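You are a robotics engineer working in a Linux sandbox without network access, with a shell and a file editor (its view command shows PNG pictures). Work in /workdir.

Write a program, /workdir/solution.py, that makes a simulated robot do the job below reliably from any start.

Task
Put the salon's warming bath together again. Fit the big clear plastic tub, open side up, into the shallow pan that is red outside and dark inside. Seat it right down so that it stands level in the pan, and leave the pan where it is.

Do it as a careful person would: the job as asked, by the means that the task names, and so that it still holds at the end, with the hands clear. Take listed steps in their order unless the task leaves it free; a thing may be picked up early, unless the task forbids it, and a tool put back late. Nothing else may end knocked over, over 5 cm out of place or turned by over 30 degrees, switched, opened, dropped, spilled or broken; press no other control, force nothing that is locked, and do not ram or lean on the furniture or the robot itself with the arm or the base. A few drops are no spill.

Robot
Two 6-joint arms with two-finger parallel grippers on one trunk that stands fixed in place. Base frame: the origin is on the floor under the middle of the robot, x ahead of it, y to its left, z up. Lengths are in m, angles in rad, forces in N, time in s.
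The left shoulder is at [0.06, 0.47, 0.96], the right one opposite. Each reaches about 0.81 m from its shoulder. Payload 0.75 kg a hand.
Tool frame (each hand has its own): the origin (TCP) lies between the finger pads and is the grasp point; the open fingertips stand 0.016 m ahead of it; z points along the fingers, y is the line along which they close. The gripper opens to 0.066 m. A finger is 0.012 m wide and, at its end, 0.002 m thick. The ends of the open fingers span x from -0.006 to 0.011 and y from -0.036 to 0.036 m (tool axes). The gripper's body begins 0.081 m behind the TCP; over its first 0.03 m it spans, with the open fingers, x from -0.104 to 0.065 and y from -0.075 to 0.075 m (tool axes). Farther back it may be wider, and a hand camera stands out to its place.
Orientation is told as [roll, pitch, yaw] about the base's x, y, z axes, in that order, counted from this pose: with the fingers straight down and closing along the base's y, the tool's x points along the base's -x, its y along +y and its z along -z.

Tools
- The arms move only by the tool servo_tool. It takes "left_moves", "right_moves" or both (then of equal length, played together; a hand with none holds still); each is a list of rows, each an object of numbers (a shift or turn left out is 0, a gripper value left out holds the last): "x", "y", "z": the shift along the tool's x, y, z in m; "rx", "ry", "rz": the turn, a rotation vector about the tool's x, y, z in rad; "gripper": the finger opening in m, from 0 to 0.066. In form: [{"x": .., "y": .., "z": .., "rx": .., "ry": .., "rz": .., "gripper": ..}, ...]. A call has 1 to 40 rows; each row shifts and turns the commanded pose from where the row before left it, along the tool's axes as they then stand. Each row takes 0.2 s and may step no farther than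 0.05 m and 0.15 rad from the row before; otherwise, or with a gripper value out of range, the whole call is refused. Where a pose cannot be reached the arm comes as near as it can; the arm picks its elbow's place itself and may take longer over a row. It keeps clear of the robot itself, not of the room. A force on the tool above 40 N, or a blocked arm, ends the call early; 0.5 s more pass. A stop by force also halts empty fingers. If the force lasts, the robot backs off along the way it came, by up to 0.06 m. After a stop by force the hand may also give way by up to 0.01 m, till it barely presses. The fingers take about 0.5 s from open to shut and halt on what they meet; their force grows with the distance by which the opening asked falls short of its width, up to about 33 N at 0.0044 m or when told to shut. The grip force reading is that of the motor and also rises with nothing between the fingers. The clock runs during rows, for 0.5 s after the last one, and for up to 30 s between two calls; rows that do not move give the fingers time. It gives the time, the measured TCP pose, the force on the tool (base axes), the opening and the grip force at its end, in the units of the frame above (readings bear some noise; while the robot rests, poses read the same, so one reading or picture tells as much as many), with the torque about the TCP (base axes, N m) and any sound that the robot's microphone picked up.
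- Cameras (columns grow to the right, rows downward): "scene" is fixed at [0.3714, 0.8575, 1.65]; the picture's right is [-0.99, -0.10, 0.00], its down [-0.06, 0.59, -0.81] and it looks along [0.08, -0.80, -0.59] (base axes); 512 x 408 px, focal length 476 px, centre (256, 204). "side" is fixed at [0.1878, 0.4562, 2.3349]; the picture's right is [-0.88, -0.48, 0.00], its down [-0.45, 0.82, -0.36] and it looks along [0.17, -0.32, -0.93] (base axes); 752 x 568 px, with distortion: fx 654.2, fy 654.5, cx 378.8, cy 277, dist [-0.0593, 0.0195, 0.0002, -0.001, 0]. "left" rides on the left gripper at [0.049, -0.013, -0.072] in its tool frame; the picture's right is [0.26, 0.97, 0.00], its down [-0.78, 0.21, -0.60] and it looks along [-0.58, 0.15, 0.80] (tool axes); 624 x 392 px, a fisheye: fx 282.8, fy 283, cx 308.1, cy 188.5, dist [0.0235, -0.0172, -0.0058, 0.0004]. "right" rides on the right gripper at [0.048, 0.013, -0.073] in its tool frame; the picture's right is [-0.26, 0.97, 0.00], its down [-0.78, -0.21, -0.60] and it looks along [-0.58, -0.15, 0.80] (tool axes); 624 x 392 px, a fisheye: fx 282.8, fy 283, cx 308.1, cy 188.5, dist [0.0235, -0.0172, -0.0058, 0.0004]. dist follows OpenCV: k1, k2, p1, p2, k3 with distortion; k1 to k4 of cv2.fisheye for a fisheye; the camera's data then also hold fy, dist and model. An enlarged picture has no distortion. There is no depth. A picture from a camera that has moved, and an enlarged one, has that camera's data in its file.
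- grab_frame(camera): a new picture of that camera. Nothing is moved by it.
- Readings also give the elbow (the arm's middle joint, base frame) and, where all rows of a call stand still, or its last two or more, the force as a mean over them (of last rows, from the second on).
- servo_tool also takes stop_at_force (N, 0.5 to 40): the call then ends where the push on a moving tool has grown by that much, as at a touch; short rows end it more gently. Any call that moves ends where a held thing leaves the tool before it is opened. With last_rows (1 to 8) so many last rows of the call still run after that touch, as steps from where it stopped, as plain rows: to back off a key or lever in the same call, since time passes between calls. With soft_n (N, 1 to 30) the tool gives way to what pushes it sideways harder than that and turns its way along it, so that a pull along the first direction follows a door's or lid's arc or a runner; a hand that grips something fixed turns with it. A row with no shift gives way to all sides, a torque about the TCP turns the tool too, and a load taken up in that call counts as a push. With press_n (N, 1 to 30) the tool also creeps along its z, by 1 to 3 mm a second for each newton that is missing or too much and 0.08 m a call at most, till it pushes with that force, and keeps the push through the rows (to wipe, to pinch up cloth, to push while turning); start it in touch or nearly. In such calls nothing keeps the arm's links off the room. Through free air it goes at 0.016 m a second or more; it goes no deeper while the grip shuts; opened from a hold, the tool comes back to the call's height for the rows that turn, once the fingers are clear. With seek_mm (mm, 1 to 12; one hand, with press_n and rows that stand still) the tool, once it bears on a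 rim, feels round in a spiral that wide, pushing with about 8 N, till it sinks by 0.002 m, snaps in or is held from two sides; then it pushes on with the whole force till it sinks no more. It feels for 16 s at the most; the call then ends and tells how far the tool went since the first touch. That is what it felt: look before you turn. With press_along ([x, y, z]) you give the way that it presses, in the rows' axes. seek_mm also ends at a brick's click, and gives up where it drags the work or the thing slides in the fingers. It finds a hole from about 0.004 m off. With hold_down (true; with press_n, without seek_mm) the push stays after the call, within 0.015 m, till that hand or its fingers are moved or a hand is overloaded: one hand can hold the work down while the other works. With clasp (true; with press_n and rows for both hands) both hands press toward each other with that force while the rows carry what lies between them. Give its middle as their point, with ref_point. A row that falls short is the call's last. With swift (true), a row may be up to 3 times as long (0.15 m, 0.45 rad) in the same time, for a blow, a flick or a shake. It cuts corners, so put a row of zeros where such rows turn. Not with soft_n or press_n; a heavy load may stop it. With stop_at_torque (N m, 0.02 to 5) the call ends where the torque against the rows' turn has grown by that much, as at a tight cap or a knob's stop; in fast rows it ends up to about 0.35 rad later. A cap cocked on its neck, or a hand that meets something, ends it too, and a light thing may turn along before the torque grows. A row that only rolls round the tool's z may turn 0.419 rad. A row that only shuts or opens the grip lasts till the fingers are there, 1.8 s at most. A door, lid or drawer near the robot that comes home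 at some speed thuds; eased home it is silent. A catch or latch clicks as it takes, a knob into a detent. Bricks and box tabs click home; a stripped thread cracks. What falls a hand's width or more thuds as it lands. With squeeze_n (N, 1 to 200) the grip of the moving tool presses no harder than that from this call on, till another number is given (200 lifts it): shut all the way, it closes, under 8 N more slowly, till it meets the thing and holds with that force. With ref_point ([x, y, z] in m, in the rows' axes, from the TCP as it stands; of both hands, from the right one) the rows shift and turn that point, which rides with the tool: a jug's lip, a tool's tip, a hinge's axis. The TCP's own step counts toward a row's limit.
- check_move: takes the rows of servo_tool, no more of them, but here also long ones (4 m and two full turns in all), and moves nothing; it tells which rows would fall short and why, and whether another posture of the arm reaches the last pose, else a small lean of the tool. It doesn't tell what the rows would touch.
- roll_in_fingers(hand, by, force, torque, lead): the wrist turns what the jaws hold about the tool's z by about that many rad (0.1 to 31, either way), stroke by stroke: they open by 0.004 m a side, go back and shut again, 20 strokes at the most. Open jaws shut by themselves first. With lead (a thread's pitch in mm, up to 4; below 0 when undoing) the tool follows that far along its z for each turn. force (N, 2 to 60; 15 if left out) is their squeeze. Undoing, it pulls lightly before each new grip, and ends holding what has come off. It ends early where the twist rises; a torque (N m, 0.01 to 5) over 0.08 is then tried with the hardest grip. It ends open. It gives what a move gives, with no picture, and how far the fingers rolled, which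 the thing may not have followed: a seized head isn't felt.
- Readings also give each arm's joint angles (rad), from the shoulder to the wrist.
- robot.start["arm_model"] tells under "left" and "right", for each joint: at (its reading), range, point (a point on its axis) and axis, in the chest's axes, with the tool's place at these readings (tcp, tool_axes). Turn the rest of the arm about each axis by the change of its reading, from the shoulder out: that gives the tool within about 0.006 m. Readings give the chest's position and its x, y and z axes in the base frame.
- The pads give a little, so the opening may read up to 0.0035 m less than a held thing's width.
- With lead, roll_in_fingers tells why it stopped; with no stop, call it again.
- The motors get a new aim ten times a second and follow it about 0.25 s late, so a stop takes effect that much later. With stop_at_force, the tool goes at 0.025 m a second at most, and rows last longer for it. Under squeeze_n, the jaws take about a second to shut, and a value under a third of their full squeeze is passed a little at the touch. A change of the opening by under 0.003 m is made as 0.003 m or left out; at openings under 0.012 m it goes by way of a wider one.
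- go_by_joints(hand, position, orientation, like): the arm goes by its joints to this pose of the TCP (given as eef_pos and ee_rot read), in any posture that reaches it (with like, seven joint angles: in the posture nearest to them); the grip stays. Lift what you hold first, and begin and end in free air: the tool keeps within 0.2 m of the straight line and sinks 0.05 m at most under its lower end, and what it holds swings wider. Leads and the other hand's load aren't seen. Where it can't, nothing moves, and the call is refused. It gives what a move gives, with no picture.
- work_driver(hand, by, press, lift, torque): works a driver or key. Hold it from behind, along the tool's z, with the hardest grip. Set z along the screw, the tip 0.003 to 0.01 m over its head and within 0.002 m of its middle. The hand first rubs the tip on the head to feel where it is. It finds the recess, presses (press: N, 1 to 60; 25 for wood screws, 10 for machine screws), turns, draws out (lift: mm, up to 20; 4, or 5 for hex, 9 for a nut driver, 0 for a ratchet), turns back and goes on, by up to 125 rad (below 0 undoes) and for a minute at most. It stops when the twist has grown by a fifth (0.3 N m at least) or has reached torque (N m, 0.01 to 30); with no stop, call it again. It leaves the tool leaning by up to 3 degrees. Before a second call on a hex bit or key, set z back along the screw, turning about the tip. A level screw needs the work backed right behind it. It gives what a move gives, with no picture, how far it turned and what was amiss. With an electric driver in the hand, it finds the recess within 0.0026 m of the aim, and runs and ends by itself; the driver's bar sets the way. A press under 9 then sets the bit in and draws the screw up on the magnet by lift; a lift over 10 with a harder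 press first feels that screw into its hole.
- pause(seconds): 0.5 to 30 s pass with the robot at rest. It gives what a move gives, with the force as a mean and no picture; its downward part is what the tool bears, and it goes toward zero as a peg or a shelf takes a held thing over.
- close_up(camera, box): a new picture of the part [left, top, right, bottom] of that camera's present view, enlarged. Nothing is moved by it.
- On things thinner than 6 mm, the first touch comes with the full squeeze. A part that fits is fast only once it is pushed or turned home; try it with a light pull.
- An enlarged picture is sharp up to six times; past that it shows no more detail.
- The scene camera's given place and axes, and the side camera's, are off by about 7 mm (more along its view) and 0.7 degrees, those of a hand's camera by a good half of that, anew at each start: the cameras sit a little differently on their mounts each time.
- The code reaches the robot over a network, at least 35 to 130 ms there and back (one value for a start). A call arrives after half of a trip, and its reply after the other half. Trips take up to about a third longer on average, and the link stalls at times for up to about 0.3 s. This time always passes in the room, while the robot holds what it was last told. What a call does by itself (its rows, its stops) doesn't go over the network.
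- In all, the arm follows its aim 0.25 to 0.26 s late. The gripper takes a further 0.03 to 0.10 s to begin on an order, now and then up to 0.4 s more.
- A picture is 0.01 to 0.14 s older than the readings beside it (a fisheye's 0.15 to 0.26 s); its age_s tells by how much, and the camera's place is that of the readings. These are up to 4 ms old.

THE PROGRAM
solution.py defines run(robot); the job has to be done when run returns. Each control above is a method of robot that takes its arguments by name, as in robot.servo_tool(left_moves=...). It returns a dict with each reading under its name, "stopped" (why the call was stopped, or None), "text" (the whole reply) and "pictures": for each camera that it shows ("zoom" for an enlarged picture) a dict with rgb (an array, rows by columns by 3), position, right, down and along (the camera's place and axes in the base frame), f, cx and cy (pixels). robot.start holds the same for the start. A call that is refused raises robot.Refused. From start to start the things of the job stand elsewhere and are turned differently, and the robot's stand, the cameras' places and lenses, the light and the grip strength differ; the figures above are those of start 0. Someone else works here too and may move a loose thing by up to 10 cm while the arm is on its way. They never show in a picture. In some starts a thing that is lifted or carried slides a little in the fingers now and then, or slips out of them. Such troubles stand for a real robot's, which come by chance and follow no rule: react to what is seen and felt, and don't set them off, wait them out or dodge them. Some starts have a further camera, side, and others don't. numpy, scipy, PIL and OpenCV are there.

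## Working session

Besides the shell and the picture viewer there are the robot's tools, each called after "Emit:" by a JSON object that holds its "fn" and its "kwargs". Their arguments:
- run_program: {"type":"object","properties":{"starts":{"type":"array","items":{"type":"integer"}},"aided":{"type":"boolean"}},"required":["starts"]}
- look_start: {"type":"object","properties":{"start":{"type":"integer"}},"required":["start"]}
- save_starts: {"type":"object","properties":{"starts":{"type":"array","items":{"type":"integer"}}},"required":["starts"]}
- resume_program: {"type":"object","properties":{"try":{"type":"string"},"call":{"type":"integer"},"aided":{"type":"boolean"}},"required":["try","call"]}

Start 0 reads:
time: 0.0
left_eef_pos: [0.3056, 0.1812, 1.1694]
left_ee_rot: [0.01, 0.007, 0.0]
left_wrist_force: [-0.7, 0.8, 0.1]
left_torque: [-0.01, 0.0, 0.03]
left_opening: 0.0659
left_grasp_force: 0.1
left_joint angles: [0.867, 0.164, 0.0, 0.984, -0.002, 2.005, 0.866]
left_elbow: [0.13, 0.388, 1.2459]
right_eef_pos: [0.2721, -0.1014, 1.1685]
right_ee_rot: [-0.012, 0.005, 0.002]
right_wrist_force: [0.6, -0.8, -0.5]
right_torque: [0.03, -0.06, 0.01]
right_opening: 0.0659
right_grasp_force: 0.1
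right_joint angles: [1.049, 0.398, 0.0, 0.632, 0.0, 2.126, 1.047]
right_elbow: [0.1449, -0.322, 1.2141]
chest position: [-0.0, -0.0, 0.9599]
chest axes: [[1.0, -0.0002, 0.0], [0.0002, 1.0, 0.0], [0.0, 0.0, 1.0]]
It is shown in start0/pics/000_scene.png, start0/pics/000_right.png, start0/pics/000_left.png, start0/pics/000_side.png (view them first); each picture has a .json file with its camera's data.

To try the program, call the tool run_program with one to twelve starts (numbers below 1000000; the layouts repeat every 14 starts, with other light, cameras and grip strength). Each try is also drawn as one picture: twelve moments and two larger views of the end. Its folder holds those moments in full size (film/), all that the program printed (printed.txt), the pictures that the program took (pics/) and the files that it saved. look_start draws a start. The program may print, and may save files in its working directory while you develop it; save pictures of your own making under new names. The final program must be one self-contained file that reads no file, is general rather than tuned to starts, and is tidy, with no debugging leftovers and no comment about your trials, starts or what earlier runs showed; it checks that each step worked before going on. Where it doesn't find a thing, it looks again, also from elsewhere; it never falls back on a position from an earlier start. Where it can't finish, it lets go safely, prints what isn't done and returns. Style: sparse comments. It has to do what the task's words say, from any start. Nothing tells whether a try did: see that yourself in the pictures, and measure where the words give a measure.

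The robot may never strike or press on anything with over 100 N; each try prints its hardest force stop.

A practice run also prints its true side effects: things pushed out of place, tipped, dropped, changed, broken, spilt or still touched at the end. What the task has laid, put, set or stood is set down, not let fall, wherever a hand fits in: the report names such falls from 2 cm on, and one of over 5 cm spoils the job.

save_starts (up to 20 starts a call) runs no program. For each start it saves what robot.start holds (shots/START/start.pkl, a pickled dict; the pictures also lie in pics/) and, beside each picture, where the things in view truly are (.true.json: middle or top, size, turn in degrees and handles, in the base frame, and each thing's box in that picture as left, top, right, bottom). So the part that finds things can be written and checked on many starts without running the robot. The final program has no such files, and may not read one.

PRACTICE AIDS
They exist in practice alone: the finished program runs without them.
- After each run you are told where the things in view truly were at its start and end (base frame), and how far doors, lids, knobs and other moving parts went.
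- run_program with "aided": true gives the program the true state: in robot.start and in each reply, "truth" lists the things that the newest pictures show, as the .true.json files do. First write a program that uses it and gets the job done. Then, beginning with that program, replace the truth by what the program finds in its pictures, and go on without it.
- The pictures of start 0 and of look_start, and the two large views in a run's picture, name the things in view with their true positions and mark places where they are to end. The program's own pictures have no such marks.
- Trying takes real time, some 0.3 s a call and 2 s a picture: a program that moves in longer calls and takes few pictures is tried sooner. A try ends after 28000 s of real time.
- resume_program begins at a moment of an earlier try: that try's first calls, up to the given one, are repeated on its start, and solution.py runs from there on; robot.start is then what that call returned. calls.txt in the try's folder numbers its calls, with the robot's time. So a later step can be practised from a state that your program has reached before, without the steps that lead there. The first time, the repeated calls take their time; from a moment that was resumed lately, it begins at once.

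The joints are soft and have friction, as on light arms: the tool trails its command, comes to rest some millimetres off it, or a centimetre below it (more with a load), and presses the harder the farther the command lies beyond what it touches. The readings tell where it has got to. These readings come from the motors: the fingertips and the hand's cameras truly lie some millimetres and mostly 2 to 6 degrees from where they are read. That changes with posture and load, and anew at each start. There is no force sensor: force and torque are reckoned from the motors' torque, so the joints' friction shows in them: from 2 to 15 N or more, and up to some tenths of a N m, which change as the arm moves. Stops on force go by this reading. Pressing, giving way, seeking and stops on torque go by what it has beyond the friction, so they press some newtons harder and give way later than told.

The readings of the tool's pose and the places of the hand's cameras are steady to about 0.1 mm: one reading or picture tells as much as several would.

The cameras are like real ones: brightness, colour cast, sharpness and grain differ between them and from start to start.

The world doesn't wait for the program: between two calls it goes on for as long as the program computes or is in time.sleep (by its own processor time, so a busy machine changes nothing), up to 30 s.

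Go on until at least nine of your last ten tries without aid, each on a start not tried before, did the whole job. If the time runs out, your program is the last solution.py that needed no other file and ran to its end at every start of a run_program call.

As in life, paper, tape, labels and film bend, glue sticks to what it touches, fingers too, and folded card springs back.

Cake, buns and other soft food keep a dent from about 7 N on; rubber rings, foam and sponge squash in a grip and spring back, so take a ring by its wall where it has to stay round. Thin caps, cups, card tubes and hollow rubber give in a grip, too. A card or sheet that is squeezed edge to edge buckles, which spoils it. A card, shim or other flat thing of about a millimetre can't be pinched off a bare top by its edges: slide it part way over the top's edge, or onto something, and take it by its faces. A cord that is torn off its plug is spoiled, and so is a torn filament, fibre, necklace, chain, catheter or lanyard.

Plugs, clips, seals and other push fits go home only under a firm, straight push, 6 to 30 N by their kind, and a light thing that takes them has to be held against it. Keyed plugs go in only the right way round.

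```bash
cd /workdir; ls -laR . | head -50; for f in start0/pics/*.json; do echo $f; cat $f; echo; done; nproc; free -g; python3 -V; pip list 2>/dev/null
```

```text
.:
total 16
drwxr-xr-x  4 agent agent 4096 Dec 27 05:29 .
drwxr-xr-x 22 root  root  4096 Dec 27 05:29 ..
drwxr-xr-x  2 agent agent 4096 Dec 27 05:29 pics
drwxr-xr-x  3 agent agent 4096 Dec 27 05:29 start0

./pics:
total 8
drwxr-xr-x 2 agent agent 4096 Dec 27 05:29 .
drwxr-xr-x 4 agent agent 4096 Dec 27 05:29 ..

./start0:
total 12
drwxr-xr-x 3 agent agent 4096 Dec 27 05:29 .
drwxr-xr-x 4 agent agent 4096 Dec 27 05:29 ..
drwxr-xr-x 2 agent agent 4096 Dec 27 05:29 pics

./start0/pics:
total 1760
drwxr-xr-x 2 agent agent   4096 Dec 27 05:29 .
drwxr-xr-x 3 agent agent   4096 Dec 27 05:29 ..
-rw-r--r-- 1 agent agent    274 Jan  1  1970 000_left.json
-rw-r--r-- 1 agent agent 377953 Jan  1  1970 000_left.png
-rw-r--r-- 1 agent agent    277 Jan  1  1970 000_right.json
-rw-r--r-- 1 agent agent 331400 Jan  1  1970 000_right.png
-rw-r--r-- 1 agent agent    197 Jan  1  1970 000_scene.json
-rw-r--r-- 1 agent agent 364752 Jan  1  1970 000_scene.png
-rw-r--r-- 1 agent agent    276 Jan  1  1970 000_side.json
-rw-r--r-- 1 agent agent 694359 Jan  1  1970 000_side.png
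start0/pics/000_left.json
{"position": [0.2567, 0.167, 1.2411], "right": [-0.2563, 0.9665, 0.0112], "down": [0.7797, 0.1999, 0.5934], "along": [0.5713, 0.1608, -0.8049], "f": 282.8, "cx": 308.1, "cy": 188.5, "fy": 283.0, "dist": [0.0235, -0.0172, -0.0058, 0.0004], "model": "fisheye", "age_s": 0.172}
start0/pics/000_right.json
{"position": [0.2252, -0.0871, 1.2412], "right": [0.2546, 0.9669, -0.014], "down": [0.7796, -0.1967, 0.5946], "along": [0.5723, -0.1623, -0.8038], "f": 282.8, "cx": 308.1, "cy": 188.5, "fy": 283.0, "dist": [0.0235, -0.0172, -0.0058, 0.0004], "model": "fisheye", "age_s": 0.169}
start0/pics/000_scene.json
{"position": [0.3714, 0.8575, 1.65], "right": [-0.9948, -0.1021, 0.0], "down": [-0.0601, 0.5854, -0.8085], "along": [0.0825, -0.8043, -0.5885], "f": 476.5, "cx": 256.0, "cy": 204.0, "age_s": 0.054}
start0/pics/000_side.json
{"position": [0.1878, 0.4562, 2.3349], "right": [-0.8777, -0.4792, 0.0], "down": [-0.4463, 0.8175, -0.364], "along": [0.1744, -0.3195, -0.9314], "f": 654.2, "cx": 378.8, "cy": 277.0, "fy": 654.5, "dist": [-0.0593, 0.0195, 0.0002, -0.001, 0], "model": "radial", "age_s": 0.057}
2
               total        used        free      shared  buff/cache   available
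Mem:               3           0           3           0           0           3
Swap:              0           0           0
Python 3.13.15
```

View /workdir/start0/pics/000_scene.png

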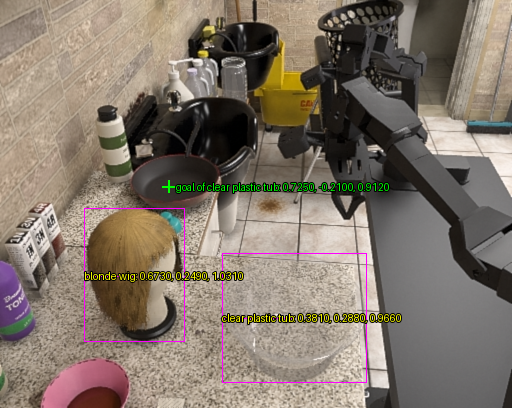

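View /workdir/start0/pics/000_side.png

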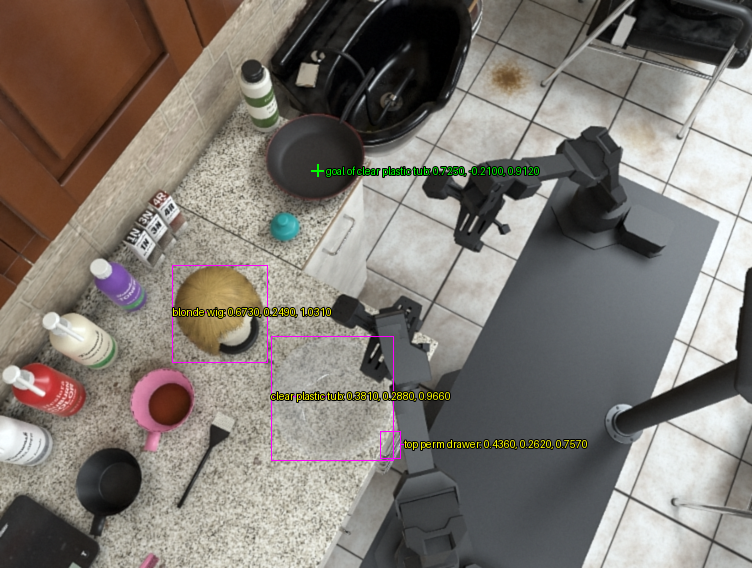

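View /workdir/start0/pics/000_left.png

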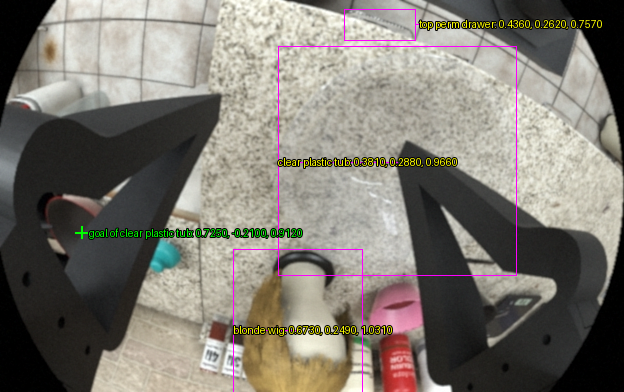

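View /workdir/start0/pics/000_right.png

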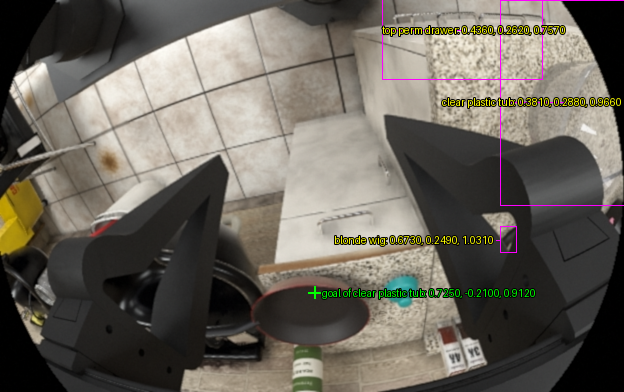

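Emit:
{"fn": "save_starts", "kwargs": {"starts": [0,1,2,3,4,5,6,7,8,9,10,11,12,13]}}

```text
shots/0: start.pkl, pics/000_scene.true.json, pics/000_right.true.json, pics/000_left.true.json, pics/000_side.true.json
shots/1: start.pkl, pics/000_scene.true.json, pics/000_right.true.json, pics/000_left.true.json, pics/000_side.true.json
shots/2: start.pkl, pics/000_scene.true.json, pics/000_right.true.json, pics/000_left.true.json, pics/000_side.true.json
shots/3: start.pkl, pics/000_scene.true.json, pics/000_right.true.json, pics/000_left.true.json, pics/000_side.true.json
start 4: the simulator could not run this start; take another
shots/5: start.pkl, pics/000_scene.true.json, pics/000_right.true.json, pics/000_left.true.json, pics/000_side.true.json
shots/6: start.pkl, pics/000_scene.true.json, pics/000_right.true.json, pics/000_left.true.json, pics/000_side.true.json
shots/7: start.pkl, pics/000_scene.true.json, pics/000_right.true.json, pics/000_left.true.json, pics/000_side.true.json
shots/8: start.pkl, pics/000_scene.true.json, pics/000_right.true.json, pics/000_left.true.json, pics/000_side.true.json
shots/9: start.pkl, pics/000_scene.true.json, pics/000_right.true.json, pics/000_left.true.json, pics/000_side.true.json
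shots/10: start.pkl, pics/000_scene.true.json, pics/000_right.true.json, pics/000_left.true.json, pics/000_side.true.json
shots/11: start.pkl, pics/000_scene.true.json, pics/000_right.true.json, pics/000_left.true.json, pics/000_side.true.json
shots/12: start.pkl, pics/000_scene.true.json, pics/000_right.true.json, pics/000_left.true.json, pics/000_side.true.json
shots/13: start.pkl, pics/000_scene.true.json, pics/000_right.true.json, pics/000_left.true.json, pics/000_side.true.json
```

```bash
cd /workdir; ls shots/0 shots/0/pics; cat shots/0/pics/000_scene.true.json; echo; cat shots/0/pics/000_side.true.json; python3 -c "
import pickle, numpy as np, cv2, scipy
print(np.__version__, cv2.__version__, scipy.__version__)
s=pickle.load(open('shots/0/start.pkl','rb'))
for k,v in s.items():
    if k=='pictures':
        for c,p in v.items():
            print(c,{a:(b.shape if hasattr(b,'shape') and b.ndim==3 else b) for a,b in p.items()})
    else: print(k,repr(v))
"; which gcc g++ cc; python3 -c "import matplotlib" ; python3 -c "import numba"; python3 -c "import torch"; python3 -c "import sklearn"
```

```text
shots/0:
pics
start.pkl

shots/0/pics:
000_left.json
000_left.png
000_left.true.json
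000_right.json
000_right.png
000_right.true.json
000_scene.json
000_scene.png
000_scene.true.json
000_side.json
000_side.png
000_side.true.json
{"time_s": 0.0, "things": [{"name": "clear plastic tub", "centre": [0.381, 0.288, 0.966], "size": [0.248, 0.242, 0.123], "yaw": -1.0, "tilt": 0, "foot_top_z": [0.905, 1.028], "box": [222, 253, 366, 382]}, {"name": "red pan", "top": [0.725, -0.21, 0.909], "size": [0.145, 0.145], "yaw": -92.0}, {"name": "blonde wig", "centre": [0.673, 0.249, 1.031], "size": [0.165, 0.159, 0.253], "yaw": -105.0, "tilt": 0, "foot_top_z": [0.905, 1.158], "box": [84, 208, 184, 341]}, {"name": "top perm drawer", "centre": [0.436, 0.262, 0.757], "handles": [[0.237, 0.262, 0.776]], "moves": "slides", "axis": [-1.0, 0.0, 0.0], "now": 0.0, "shut_open": [0.0, 0.352]}]}
{"time_s": 0.0, "things": [{"name": "clear plastic tub", "centre": [0.381, 0.288, 0.966], "size": [0.248, 0.242, 0.123], "yaw": -1.0, "tilt": 0, "foot_top_z": [0.905, 1.028], "box": [271, 336, 393, 460]}, {"name": "red pan", "top": [0.725, -0.21, 0.909], "size": [0.145, 0.145], "yaw": -92.0}, {"name": "blonde wig", "centre": [0.673, 0.249, 1.031], "size": [0.165, 0.159, 0.253], "yaw": -105.0, "tilt": 0, "foot_top_z": [0.905, 1.158], "box": [172, 265, 267, 362]}, {"name": "top perm drawer", "centre": [0.436, 0.262, 0.757], "handles": [[0.237, 0.262, 0.776]], "moves": "slides", "axis": [-1.0, 0.0, 0.0], "now": 0.0, "shut_open": [0.0, 0.352], "box": [380, 431, 400, 458]}]}2.3.5 4.12.0 1.16.1
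stopped None
text 'time: 0.0\nleft_eef_pos: [0.3056, 0.1812, 1.1694]\nleft_ee_rot: [0.01, 0.007, 0.0]\nleft_wrist_force: [-0.7, 0.8, 0.1]\nleft_torque: [-0.01, 0.0, 0.03]\nleft_opening: 0.0659\nleft_grasp_force: 0.1\nleft_joint angles: [0.867, 0.164, 0.0, 0.984, -0.002, 2.005, 0.866]\nleft_elbow: [0.13, 0.388, 1.2459]\nright_eef_pos: [0.2721, -0.1014, 1.1685]\nright_ee_rot: [-0.012, 0.005, 0.002]\nright_wrist_force: [0.6, -0.8, -0.5]\nright_torque: [0.03, -0.06, 0.01]\nright_opening: 0.0659\nright_grasp_force: 0.1\nright_joint angles: [1.049, 0.398, 0.0, 0.632, 0.0, 2.126, 1.047]\nright_elbow: [0.1449, -0.322, 1.2141]\nchest position: [-0.0, -0.0, 0.9599]\nchest axes: [[1.0, -0.0002, 0.0], [0.0002, 1.0, 0.0], [0.0, 0.0, 1.0]]'
time 0.0
left_eef_pos [0.3056, 0.1812, 1.1694]
left_ee_rot [0.01, 0.007, 0.0]
left_wrist_force [-0.7, 0.8, 0.1]
left_torque [-0.01, 0.0, 0.03]
left_opening 0.0659
left_grasp_force 0.1
left_joint angles [0.867, 0.164, 0.0, 0.984, -0.002, 2.005, 0.866]
left_elbow [0.13, 0.388, 1.2459]
right_eef_pos [0.2721, -0.1014, 1.1685]
right_ee_rot [-0.012, 0.005, 0.002]
right_wrist_force [0.6, -0.8, -0.5]
right_torque [0.03, -0.06, 0.01]
right_opening 0.0659
right_grasp_force 0.1
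right_joint angles [1.049, 0.398, 0.0, 0.632, 0.0, 2.126, 1.047]
right_elbow [0.1449, -0.322, 1.2141]
chest position [-0.0, -0.0, 0.9599]
chest axes [[1.0, -0.0002, 0.0], [0.0002, 1.0, 0.0], [0.0, 0.0, 1.0]]
scene {'position': array([0.3714, 0.8575, 1.65  ]), 'right': array([-0.9948, -0.1021,  0.    ]), 'down': array([-0.0601,  0.5854, -0.8085]), 'along': array([ 0.0825, -0.8043, -0.5885]), 'f': 476.5, 'cx': 256.0, 'cy': 204.0, 'age_s': 0.054, 'rgb': (408, 512, 3)}
right {'position': array([ 0.2252, -0.0871,  1.2412]), 'right': array([ 0.2546,  0.9669, -0.014 ]), 'down': array([ 0.7796, -0.1967,  0.5946]), 'along': array([ 0.5723, -0.1623, -0.8038]), 'f': 282.8, 'cx': 308.1, 'cy': 188.5, 'fy': 283.0, 'dist': array([ 0.0235, -0.0172, -0.0058,  0.0004]), 'model': 'fisheye', 'age_s': 0.169, 'rgb': (392, 624, 3)}
left {'position': array([0.2567, 0.167 , 1.2411]), 'right': array([-0.2563,  0.9665,  0.0112]), 'down': array([0.7797, 0.1999, 0.5934]), 'along': array([ 0.5713,  0.1608, -0.8049]), 'f': 282.8, 'cx': 308.1, 'cy': 188.5, 'fy': 283.0, 'dist': array([ 0.0235, -0.0172, -0.0058,  0.0004]), 'model': 'fisheye', 'age_s': 0.172, 'rgb': (392, 624, 3)}
side {'position': array([0.1878, 0.4562, 2.3349]), 'right': array([-0.8777, -0.4792,  0.    ]), 'down': array([-0.4463,  0.8175, -0.364 ]), 'along': array([ 0.1744, -0.3195, -0.9314]), 'f': 654.2, 'cx': 378.8, 'cy': 277.0, 'fy': 654.5, 'dist': array([-0.0593,  0.0195,  0.0002, -0.001 ,  0.    ]), 'model': 'radial', 'age_s': 0.057, 'rgb': (568, 752, 3)}
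arm_model {'left': {'at': [0.86725, 0.16493, 0.0, 0.98402, -0.00157, 2.00573, 0.86621], 'range': [[-3.05433, 3.05433], [-1.81514, 1.22173], [0.0, 0.0], [0.03491, 3.10669], [-3.05433, 3.05433], [-1.8326, 2.19911], [-3.05433, 3.05433]], 'point': [[0.06, 0.47, -0.048], [0.06, 0.47, 0.0], [0.06, 0.47, 0.0], [0.1299, 0.3877, 0.2862], [0.2479, 0.2485, 0.3681], [0.3069, 0.179, 0.409], [0.3062, 0.1801, 0.3043]], 'axis': [[0.0, 0.0, -1.0], [0.7625, 0.647, 0.0], [0.0, 0.0, 0.0], [0.7625, 0.647, 0.0], [-0.5902, 0.6956, -0.4095], [0.7621, 0.6475, 0.0015], [0.0072, -0.0108, 0.9999]], 'slides': [False, False, False, False, False, False, False], 'tcp': [0.3056, 0.1811, 0.2093], 'tool_axes': [[-1.0, -0.0005, 0.0064], [-0.0005, 0.9999, 0.0108], [-0.0064, 0.0108, -0.9999]]}, 'right': {'at': [1.04947, 0.39759, 0.0, 0.63111, -0.00035, 2.12616, 1.04702], 'range': [[-3.05433, 3.05433], [-1.81514, 1.22173], [0.0, 0.0], [0.03491, 3.10669], [-3.05433, 3.05433], [-1.8326, 2.19911], [-3.05433, 3.05433]], 'point': [[0.06, -0.47, -0.0481], [0.06, -0.47, 0.0], [0.06, -0.47, 0.0], [0.1452, -0.3217, 0.2535], [0.2305, -0.1731, 0.3567], [0.2732, -0.0988, 0.4083], [0.2725, -0.1, 0.3036]], 'axis': [[0.0, 0.0, 1.0], [-0.8671, 0.4981, 0.0], [0.0, 0.0, 0.0], [-0.8671, 0.4981, 0.0], [0.4266, 0.7428, 0.516], [-0.8671, 0.4982, -0.0002], [-0.0063, -0.0115, -0.9999]], 'slides': [False, False, False, False, False, False, False], 'tcp': [0.272, -0.1011, 0.2086], 'tool_axes': [[-1.0, -0.0014, 0.0056], [-0.0015, 0.9999, -0.0115], [-0.0055, -0.0115, -0.9999]]}}which: no gcc in (/usr/local/sbin:/usr/local/bin:/usr/sbin:/usr/bin:/sbin:/bin)
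which: no g++ in (/usr/local/sbin:/usr/local/bin:/usr/sbin:/usr/bin:/sbin:/bin)
which: no cc in (/usr/local/sbin:/usr/local/bin:/usr/sbin:/usr/bin:/sbin:/bin)
Traceback (most recent call last):
  File "<string>", line 1, in <module>
    import matplotlib
ModuleNotFoundError: No module named 'matplotlib'
Traceback (most recent call last):
  File "<string>", line 1, in <module>
    import numba
ModuleNotFoundError: No module named 'numba'
Traceback (most recent call last):
  File "<string>", line 1, in <module>
    import torch
ModuleNotFoundError: No module named 'torch'
Traceback (most recent call last):
  File "<string>", line 1, in <module>
    import sklearn
ModuleNotFoundError: No module named 'sklearn'
```

```bash
cd /workdir; mkdir -p dev view; cat > dev/summ.py <<'E'
import pickle, json, glob, sys, numpy as np, cv2, os
ss=[int(a) for a in sys.argv[1:]]
ims=[]
for n in ss:
    if not os.path.exists(f'shots/{n}'): continue
    s=pickle.load(open(f'shots/{n}/start.pkl','rb'))
    th={}
    for f in glob.glob(f'shots/{n}/pics/*.true.json'):
        for t in json.load(open(f))['things']: th[t['name']]=t
    print('==',n,list(s['pictures']), s['left_eef_pos'], s['right_eef_pos'], s['chest position'], s['pictures']['scene']['position'], s['pictures']['scene']['rgb'].shape, s['pictures']['scene']['f'])
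    for k,t in th.items():
        print('   ',k,t.get('centre',t.get('top')),t.get('size'),t.get('yaw'),t.get('tilt'),t.get('foot_top_z'))
E
python3 dev/summ.py $(seq 0 13)
cat > dev/mont.py <<'E'
import sys,cv2,numpy as np
def mont(ims,cols,w=None):
    if w: ims=[cv2.resize(i,(w,int(i.shape[0]*w/i.shape[1])),interpolation=cv2.INTER_AREA if w<i.shape[1] else cv2.INTER_CUBIC) for i in ims]
    H=max(i.shape[0] for i in ims);W=max(i.shape[1] for i in ims)
    rows=(len(ims)+cols-1)//cols
    o=np.zeros((rows*H,cols*W,3),np.uint8)
    for k,i in enumerate(ims):
        if i.ndim==2: i=np.dstack([i]*3)
        o[k//cols*H:k//cols*H+i.shape[0],k%cols*W:k%cols*W+i.shape[1]]=i
    return o
if __name__=='__main__':
    out,cols,w=sys.argv[1],int(sys.argv[2]),int(sys.argv[3])
    ims=[]
    for f in sys.argv[4:]:
        i=cv2.imread(f)
        if i is None: continue
        cv2.putText(i,'/'.join(f.split('/')[-3:]).replace('pics/','')[-28:],(4,14),0,0.5,(0,255,255),1)
        ims.append(i)
    cv2.imwrite(out,mont(ims,cols,w or None))
E
python3 dev/mont.py view/a.png 3 0 shots/{0,1,2,3,5,6}/pics/000_scene.png; python3 dev/mont.py view/b.png 3 0 shots/{7,8,9,10,11,12,13}/pics/000_scene.png
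```

```text
== 0 ['scene', 'right', 'left', 'side'] [0.3056, 0.1812, 1.1694] [0.2721, -0.1014, 1.1685] [-0.0, -0.0, 0.9599] [0.3714 0.8575 1.65  ] (408, 512, 3) 476.5
    clear plastic tub [0.381, 0.288, 0.966] [0.248, 0.242, 0.123] -1.0 0 [0.905, 1.028]
    red pan [0.725, -0.21, 0.909] [0.145, 0.145] -92.0 None None
    blonde wig [0.673, 0.249, 1.031] [0.165, 0.159, 0.253] -105.0 0 [0.905, 1.158]
    top perm drawer [0.436, 0.262, 0.757] None None None None
== 1 ['scene', 'right', 'left', 'side'] [0.3, 0.4698, 1.168] [0.2795, -0.3457, 1.1725] [-0.0, 0.0, 0.96] [0.8034 0.2667 2.0202] (408, 512, 3) 404.8
    clear plastic tub [0.43, -0.171, 0.966] [0.248, 0.242, 0.123] 43.0 0 [0.905, 1.028]
    red pan [0.274, -0.654, 0.944] [0.397, 0.236, 0.079] 160.0 0 [0.905, 0.984]
    scalp brush [0.516, -0.544, 0.934] [0.072, 0.072, 0.058] -135.0 0 [0.905, 0.963]
    blonde wig [0.688, -0.335, 1.031] [0.165, 0.159, 0.253] -150.0 0 [0.905, 1.158]
== 2 ['scene', 'right', 'left', 'side'] [0.3077, 0.1765, 1.1708] [0.3004, -0.4705, 1.1581] [-0.0001, 0.0001, 0.9599] [0.5105 0.7182 1.7367] (408, 512, 3) 459.2
    clear plastic tub [0.381, 0.283, 0.966] [0.248, 0.242, 0.123] -115.0 0 [0.905, 1.028]
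    red pan [0.689, -0.18, 0.909] [0.145, 0.145] 172.0 None None
    blonde wig [0.673, 0.299, 1.031] [0.165, 0.159, 0.253] -105.0 0 [0.905, 1.158]
== 3 ['scene', 'right', 'left', 'side'] [0.2584, 0.1323, 1.171] [0.3001, -0.4698, 1.1582] [-0.0001, -0.0001, 0.9601] [0.4379 0.635  1.78  ] (408, 512, 3) 396.9
    clear plastic tub [0.424, 0.296, 0.966] [0.248, 0.242, 0.123] 2.0 0 [0.905, 1.028]
    red pan [0.744, -0.213, 0.909] [0.145, 0.145] 171.0 None None
== 5 ['scene', 'right', 'left', 'side'] [0.3087, 0.1749, 1.1702] [0.265, -0.1181, 1.1697] [-0.0, -0.0, 0.96] [ 0.6581 -0.7644  1.5671] (408, 512, 3) 484.2
    clear plastic tub [0.392, 0.251, 0.966] [0.248, 0.242, 0.123] 162.0 0 [0.905, 1.028]
    red pan [0.725, -0.21, 0.909] [0.145, 0.145] -92.0 None None
    blonde wig [0.673, 0.249, 1.031] [0.165, 0.159, 0.253] -105.0 0 [0.905, 1.158]
    top perm drawer [0.436, 0.262, 0.757] None None None None
== 6 ['scene', 'right', 'left', 'side'] [0.3075, 0.1764, 1.1698] [0.3005, -0.47, 1.1581] [-0.0, -0.0001, 0.9601] [ 0.3795 -0.6874  1.7749] (408, 512, 3) 543.9
    clear plastic tub [0.349, 0.2, 0.966] [0.248, 0.242, 0.123] 179.0 0 [0.905, 1.028]
    red pan [0.725, -0.16, 0.909] [0.145, 0.145] -92.0 None None
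    blonde wig [0.673, 0.299, 1.031] [0.165, 0.159, 0.253] -105.0 0 [0.905, 1.158]
== 7 ['scene', 'right', 'left', 'side'] [0.2985, 0.1918, 1.1695] [0.2749, -0.0934, 1.1696] [0.0, 0.0, 0.9601] [0.4452 0.8737 1.7226] (408, 512, 3) 475.9
    clear plastic tub [0.37, 0.327, 0.966] [0.248, 0.242, 0.123] -101.0 0 [0.905, 1.028]
    red pan [0.725, -0.16, 0.909] [0.145, 0.145] -92.0 None None
    blonde wig [0.673, 0.299, 1.031] [0.165, 0.159, 0.253] -105.0 0 [0.905, 1.158]
== 8 ['scene', 'right', 'left', 'side'] [0.2548, 0.1402, 1.1699] [0.3003, -0.4699, 1.1586] [0.0002, -0.0001, 0.9601] [0.4936 0.84   1.576 ] (408, 512, 3) 484.2
    clear plastic tub [0.39, 0.297, 0.966] [0.248, 0.242, 0.123] 160.0 0 [0.905, 1.028]
    red pan [0.725, -0.16, 0.909] [0.145, 0.145] -92.0 None None
== 9 ['scene', 'right', 'left', 'side'] [0.2909, 0.2022, 1.1699] [0.2722, -0.1012, 1.1695] [0.0, -0.0003, 0.96] [ 0.6064 -0.7301  1.5738] (408, 512, 3) 511.3
    clear plastic tub [0.37, 0.284, 0.966] [0.248, 0.242, 0.123] 169.0 0 [0.905, 1.028]
    red pan [0.725, -0.16, 0.909] [0.145, 0.145] -92.0 None None
    blonde wig [0.673, 0.299, 1.031] [0.165, 0.159, 0.253] -105.0 0 [0.905, 1.158]
== 10 ['scene', 'right', 'left', 'side'] [0.2997, 0.19, 1.1694] [0.2764, -0.0887, 1.1683] [0.0001, 0.0002, 0.9598] [0.2339 0.7957 1.7417] (408, 512, 3) 415.4
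    clear plastic tub [0.381, 0.288, 0.966] [0.248, 0.242, 0.123] -66.0 0 [0.905, 1.028]
    red pan [0.725, -0.16, 0.909] [0.145, 0.145] -92.0 None None
    blonde wig [0.673, 0.299, 1.031] [0.165, 0.159, 0.253] -105.0 0 [0.905, 1.158]
    top perm drawer [0.436, 0.312, 0.757] None None None None
== 11 ['scene', 'right', 'left', 'side'] [0.2794, 0.2188, 1.1964] [0.3005, -0.4705, 1.1587] [0.0, 0.0, 0.9601] [0.5149 0.8938 1.5773] (408, 512, 3) 478.7
    clear plastic tub [0.381, 0.366, 0.966] [0.248, 0.242, 0.123] -78.0 0 [0.905, 1.028]
    red pan [0.725, -0.16, 0.909] [0.145, 0.145] -92.0 None None
    blonde wig [0.673, 0.299, 1.031] [0.165, 0.159, 0.253] -105.0 0 [0.905, 1.158]
== 12 ['scene', 'right', 'left', 'side'] [0.2672, 0.1137, 1.1689] [0.2658, -0.1156, 1.1693] [0.0, -0.0, 0.96] [ 0.1725 -0.8198  2.0879] (408, 512, 3) 560.5
    clear plastic tub [0.381, 0.257, 0.966] [0.248, 0.242, 0.123] 102.0 0 [0.905, 1.028]
    red pan [0.725, -0.26, 0.909] [0.145, 0.145] -92.0 None None
    blonde wig [0.673, 0.199, 1.031] [0.165, 0.159, 0.253] -105.0 0 [0.905, 1.158]
== 13 ['scene', 'right', 'left', 'side'] [0.3049, 0.182, 1.1708] [0.3005, -0.4707, 1.1586] [0.0, 0.0, 0.9601] [0.2995 0.5212 1.8923] (408, 512, 3) 355.7
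    clear plastic tub [0.392, 0.311, 0.966] [0.248, 0.242, 0.123] 101.0 0 [0.905, 1.028]
    red pan [0.699, -0.173, 0.909] [0.145, 0.145] -92.0 None None
    blonde wig [0.673, 0.299, 1.031] [0.165, 0.159, 0.253] -105.0 0 [0.905, 1.158]
```

View /workdir/view/a.png

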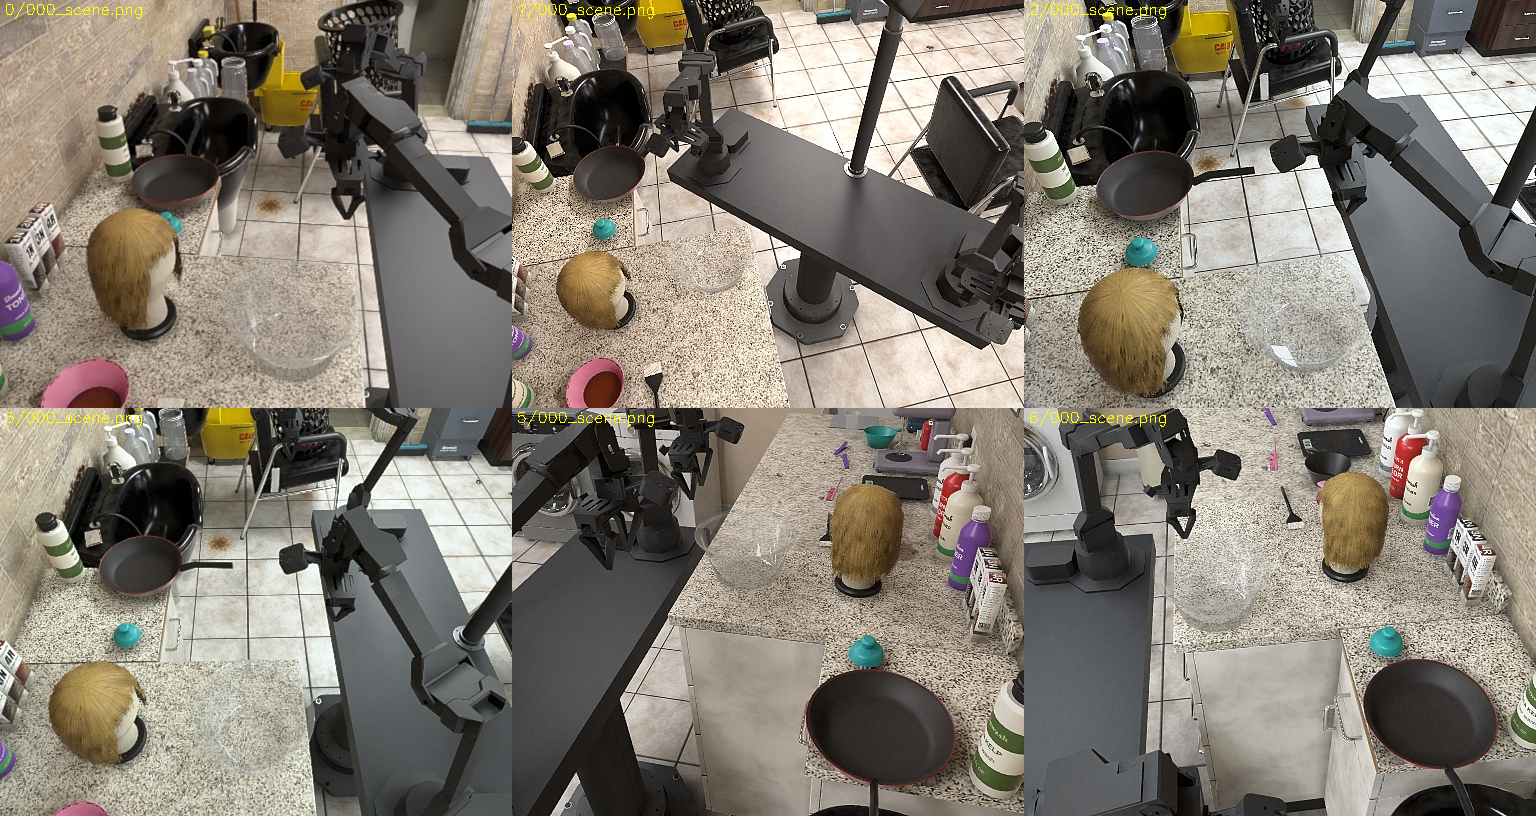

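View /workdir/view/b.png

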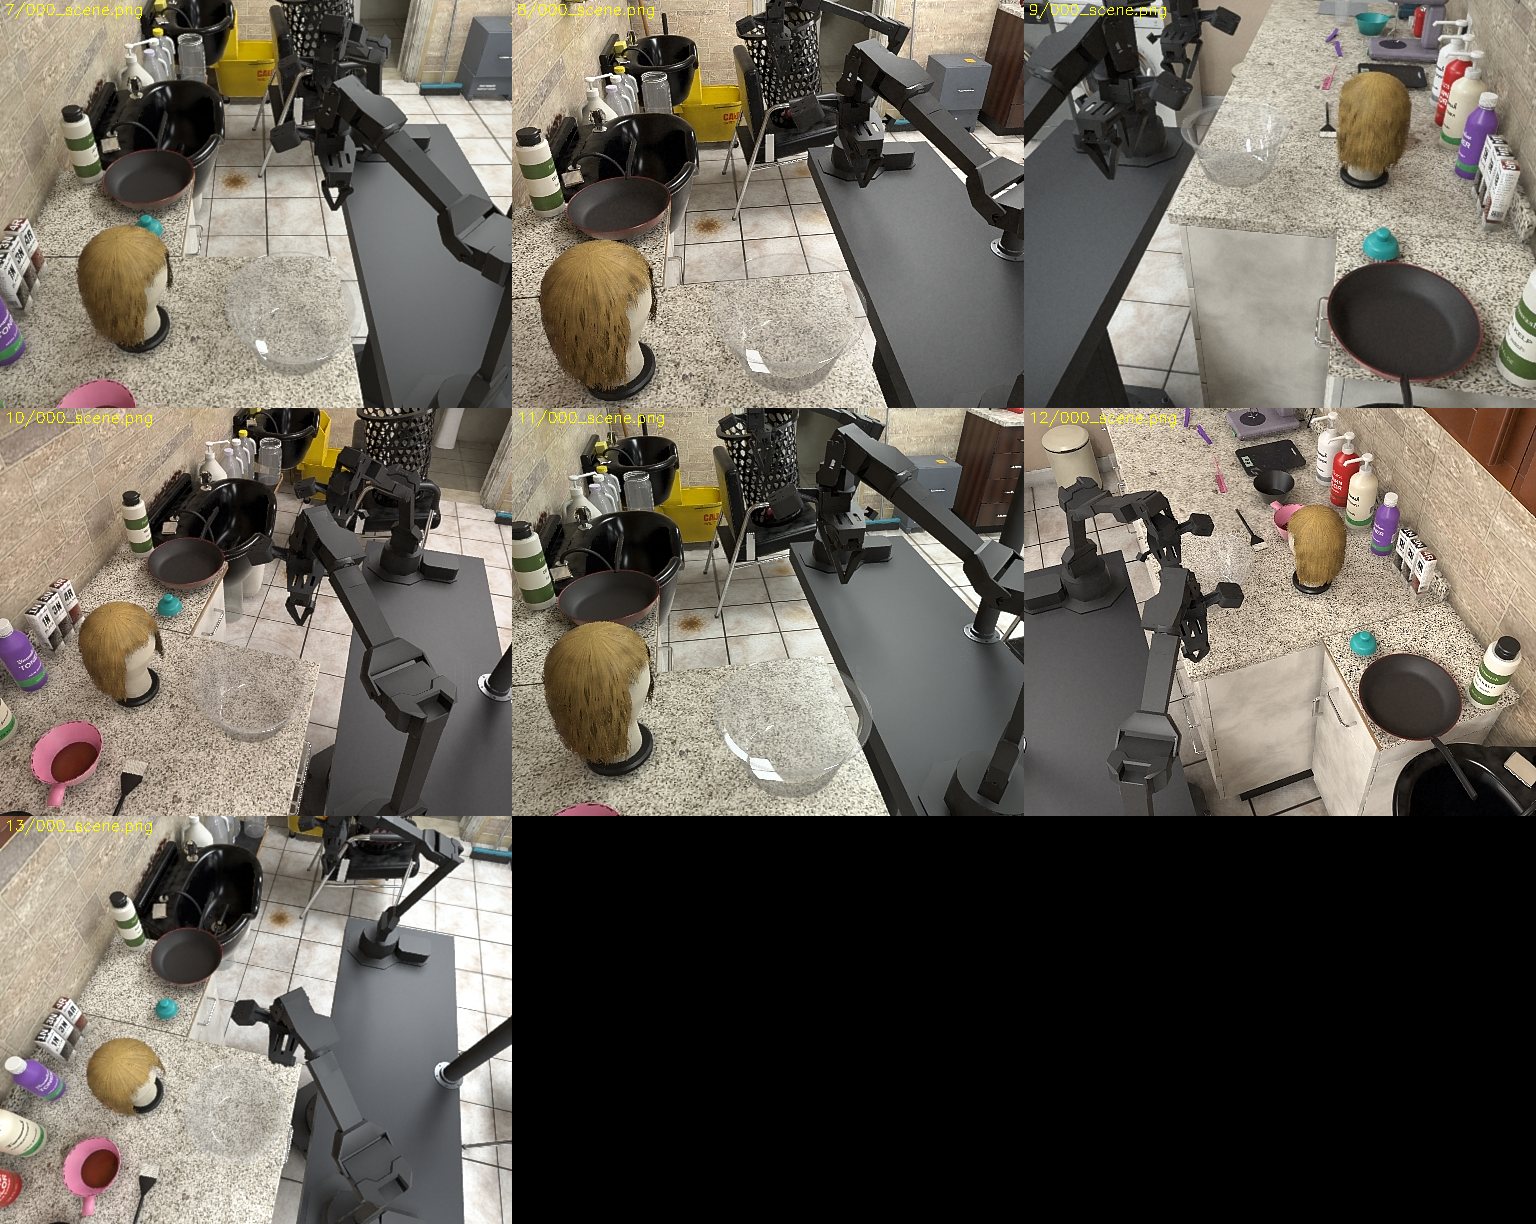

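```bash
cd /workdir; python3 dev/mont.py view/a.png 2 0 shots/{1,2,3,5}/pics/000_side.png; python3 dev/mont.py view/b.png 3 0 shots/{1,2,3,5,6,11}/pics/000_{left,right}.png
```

```text
(no output)
```

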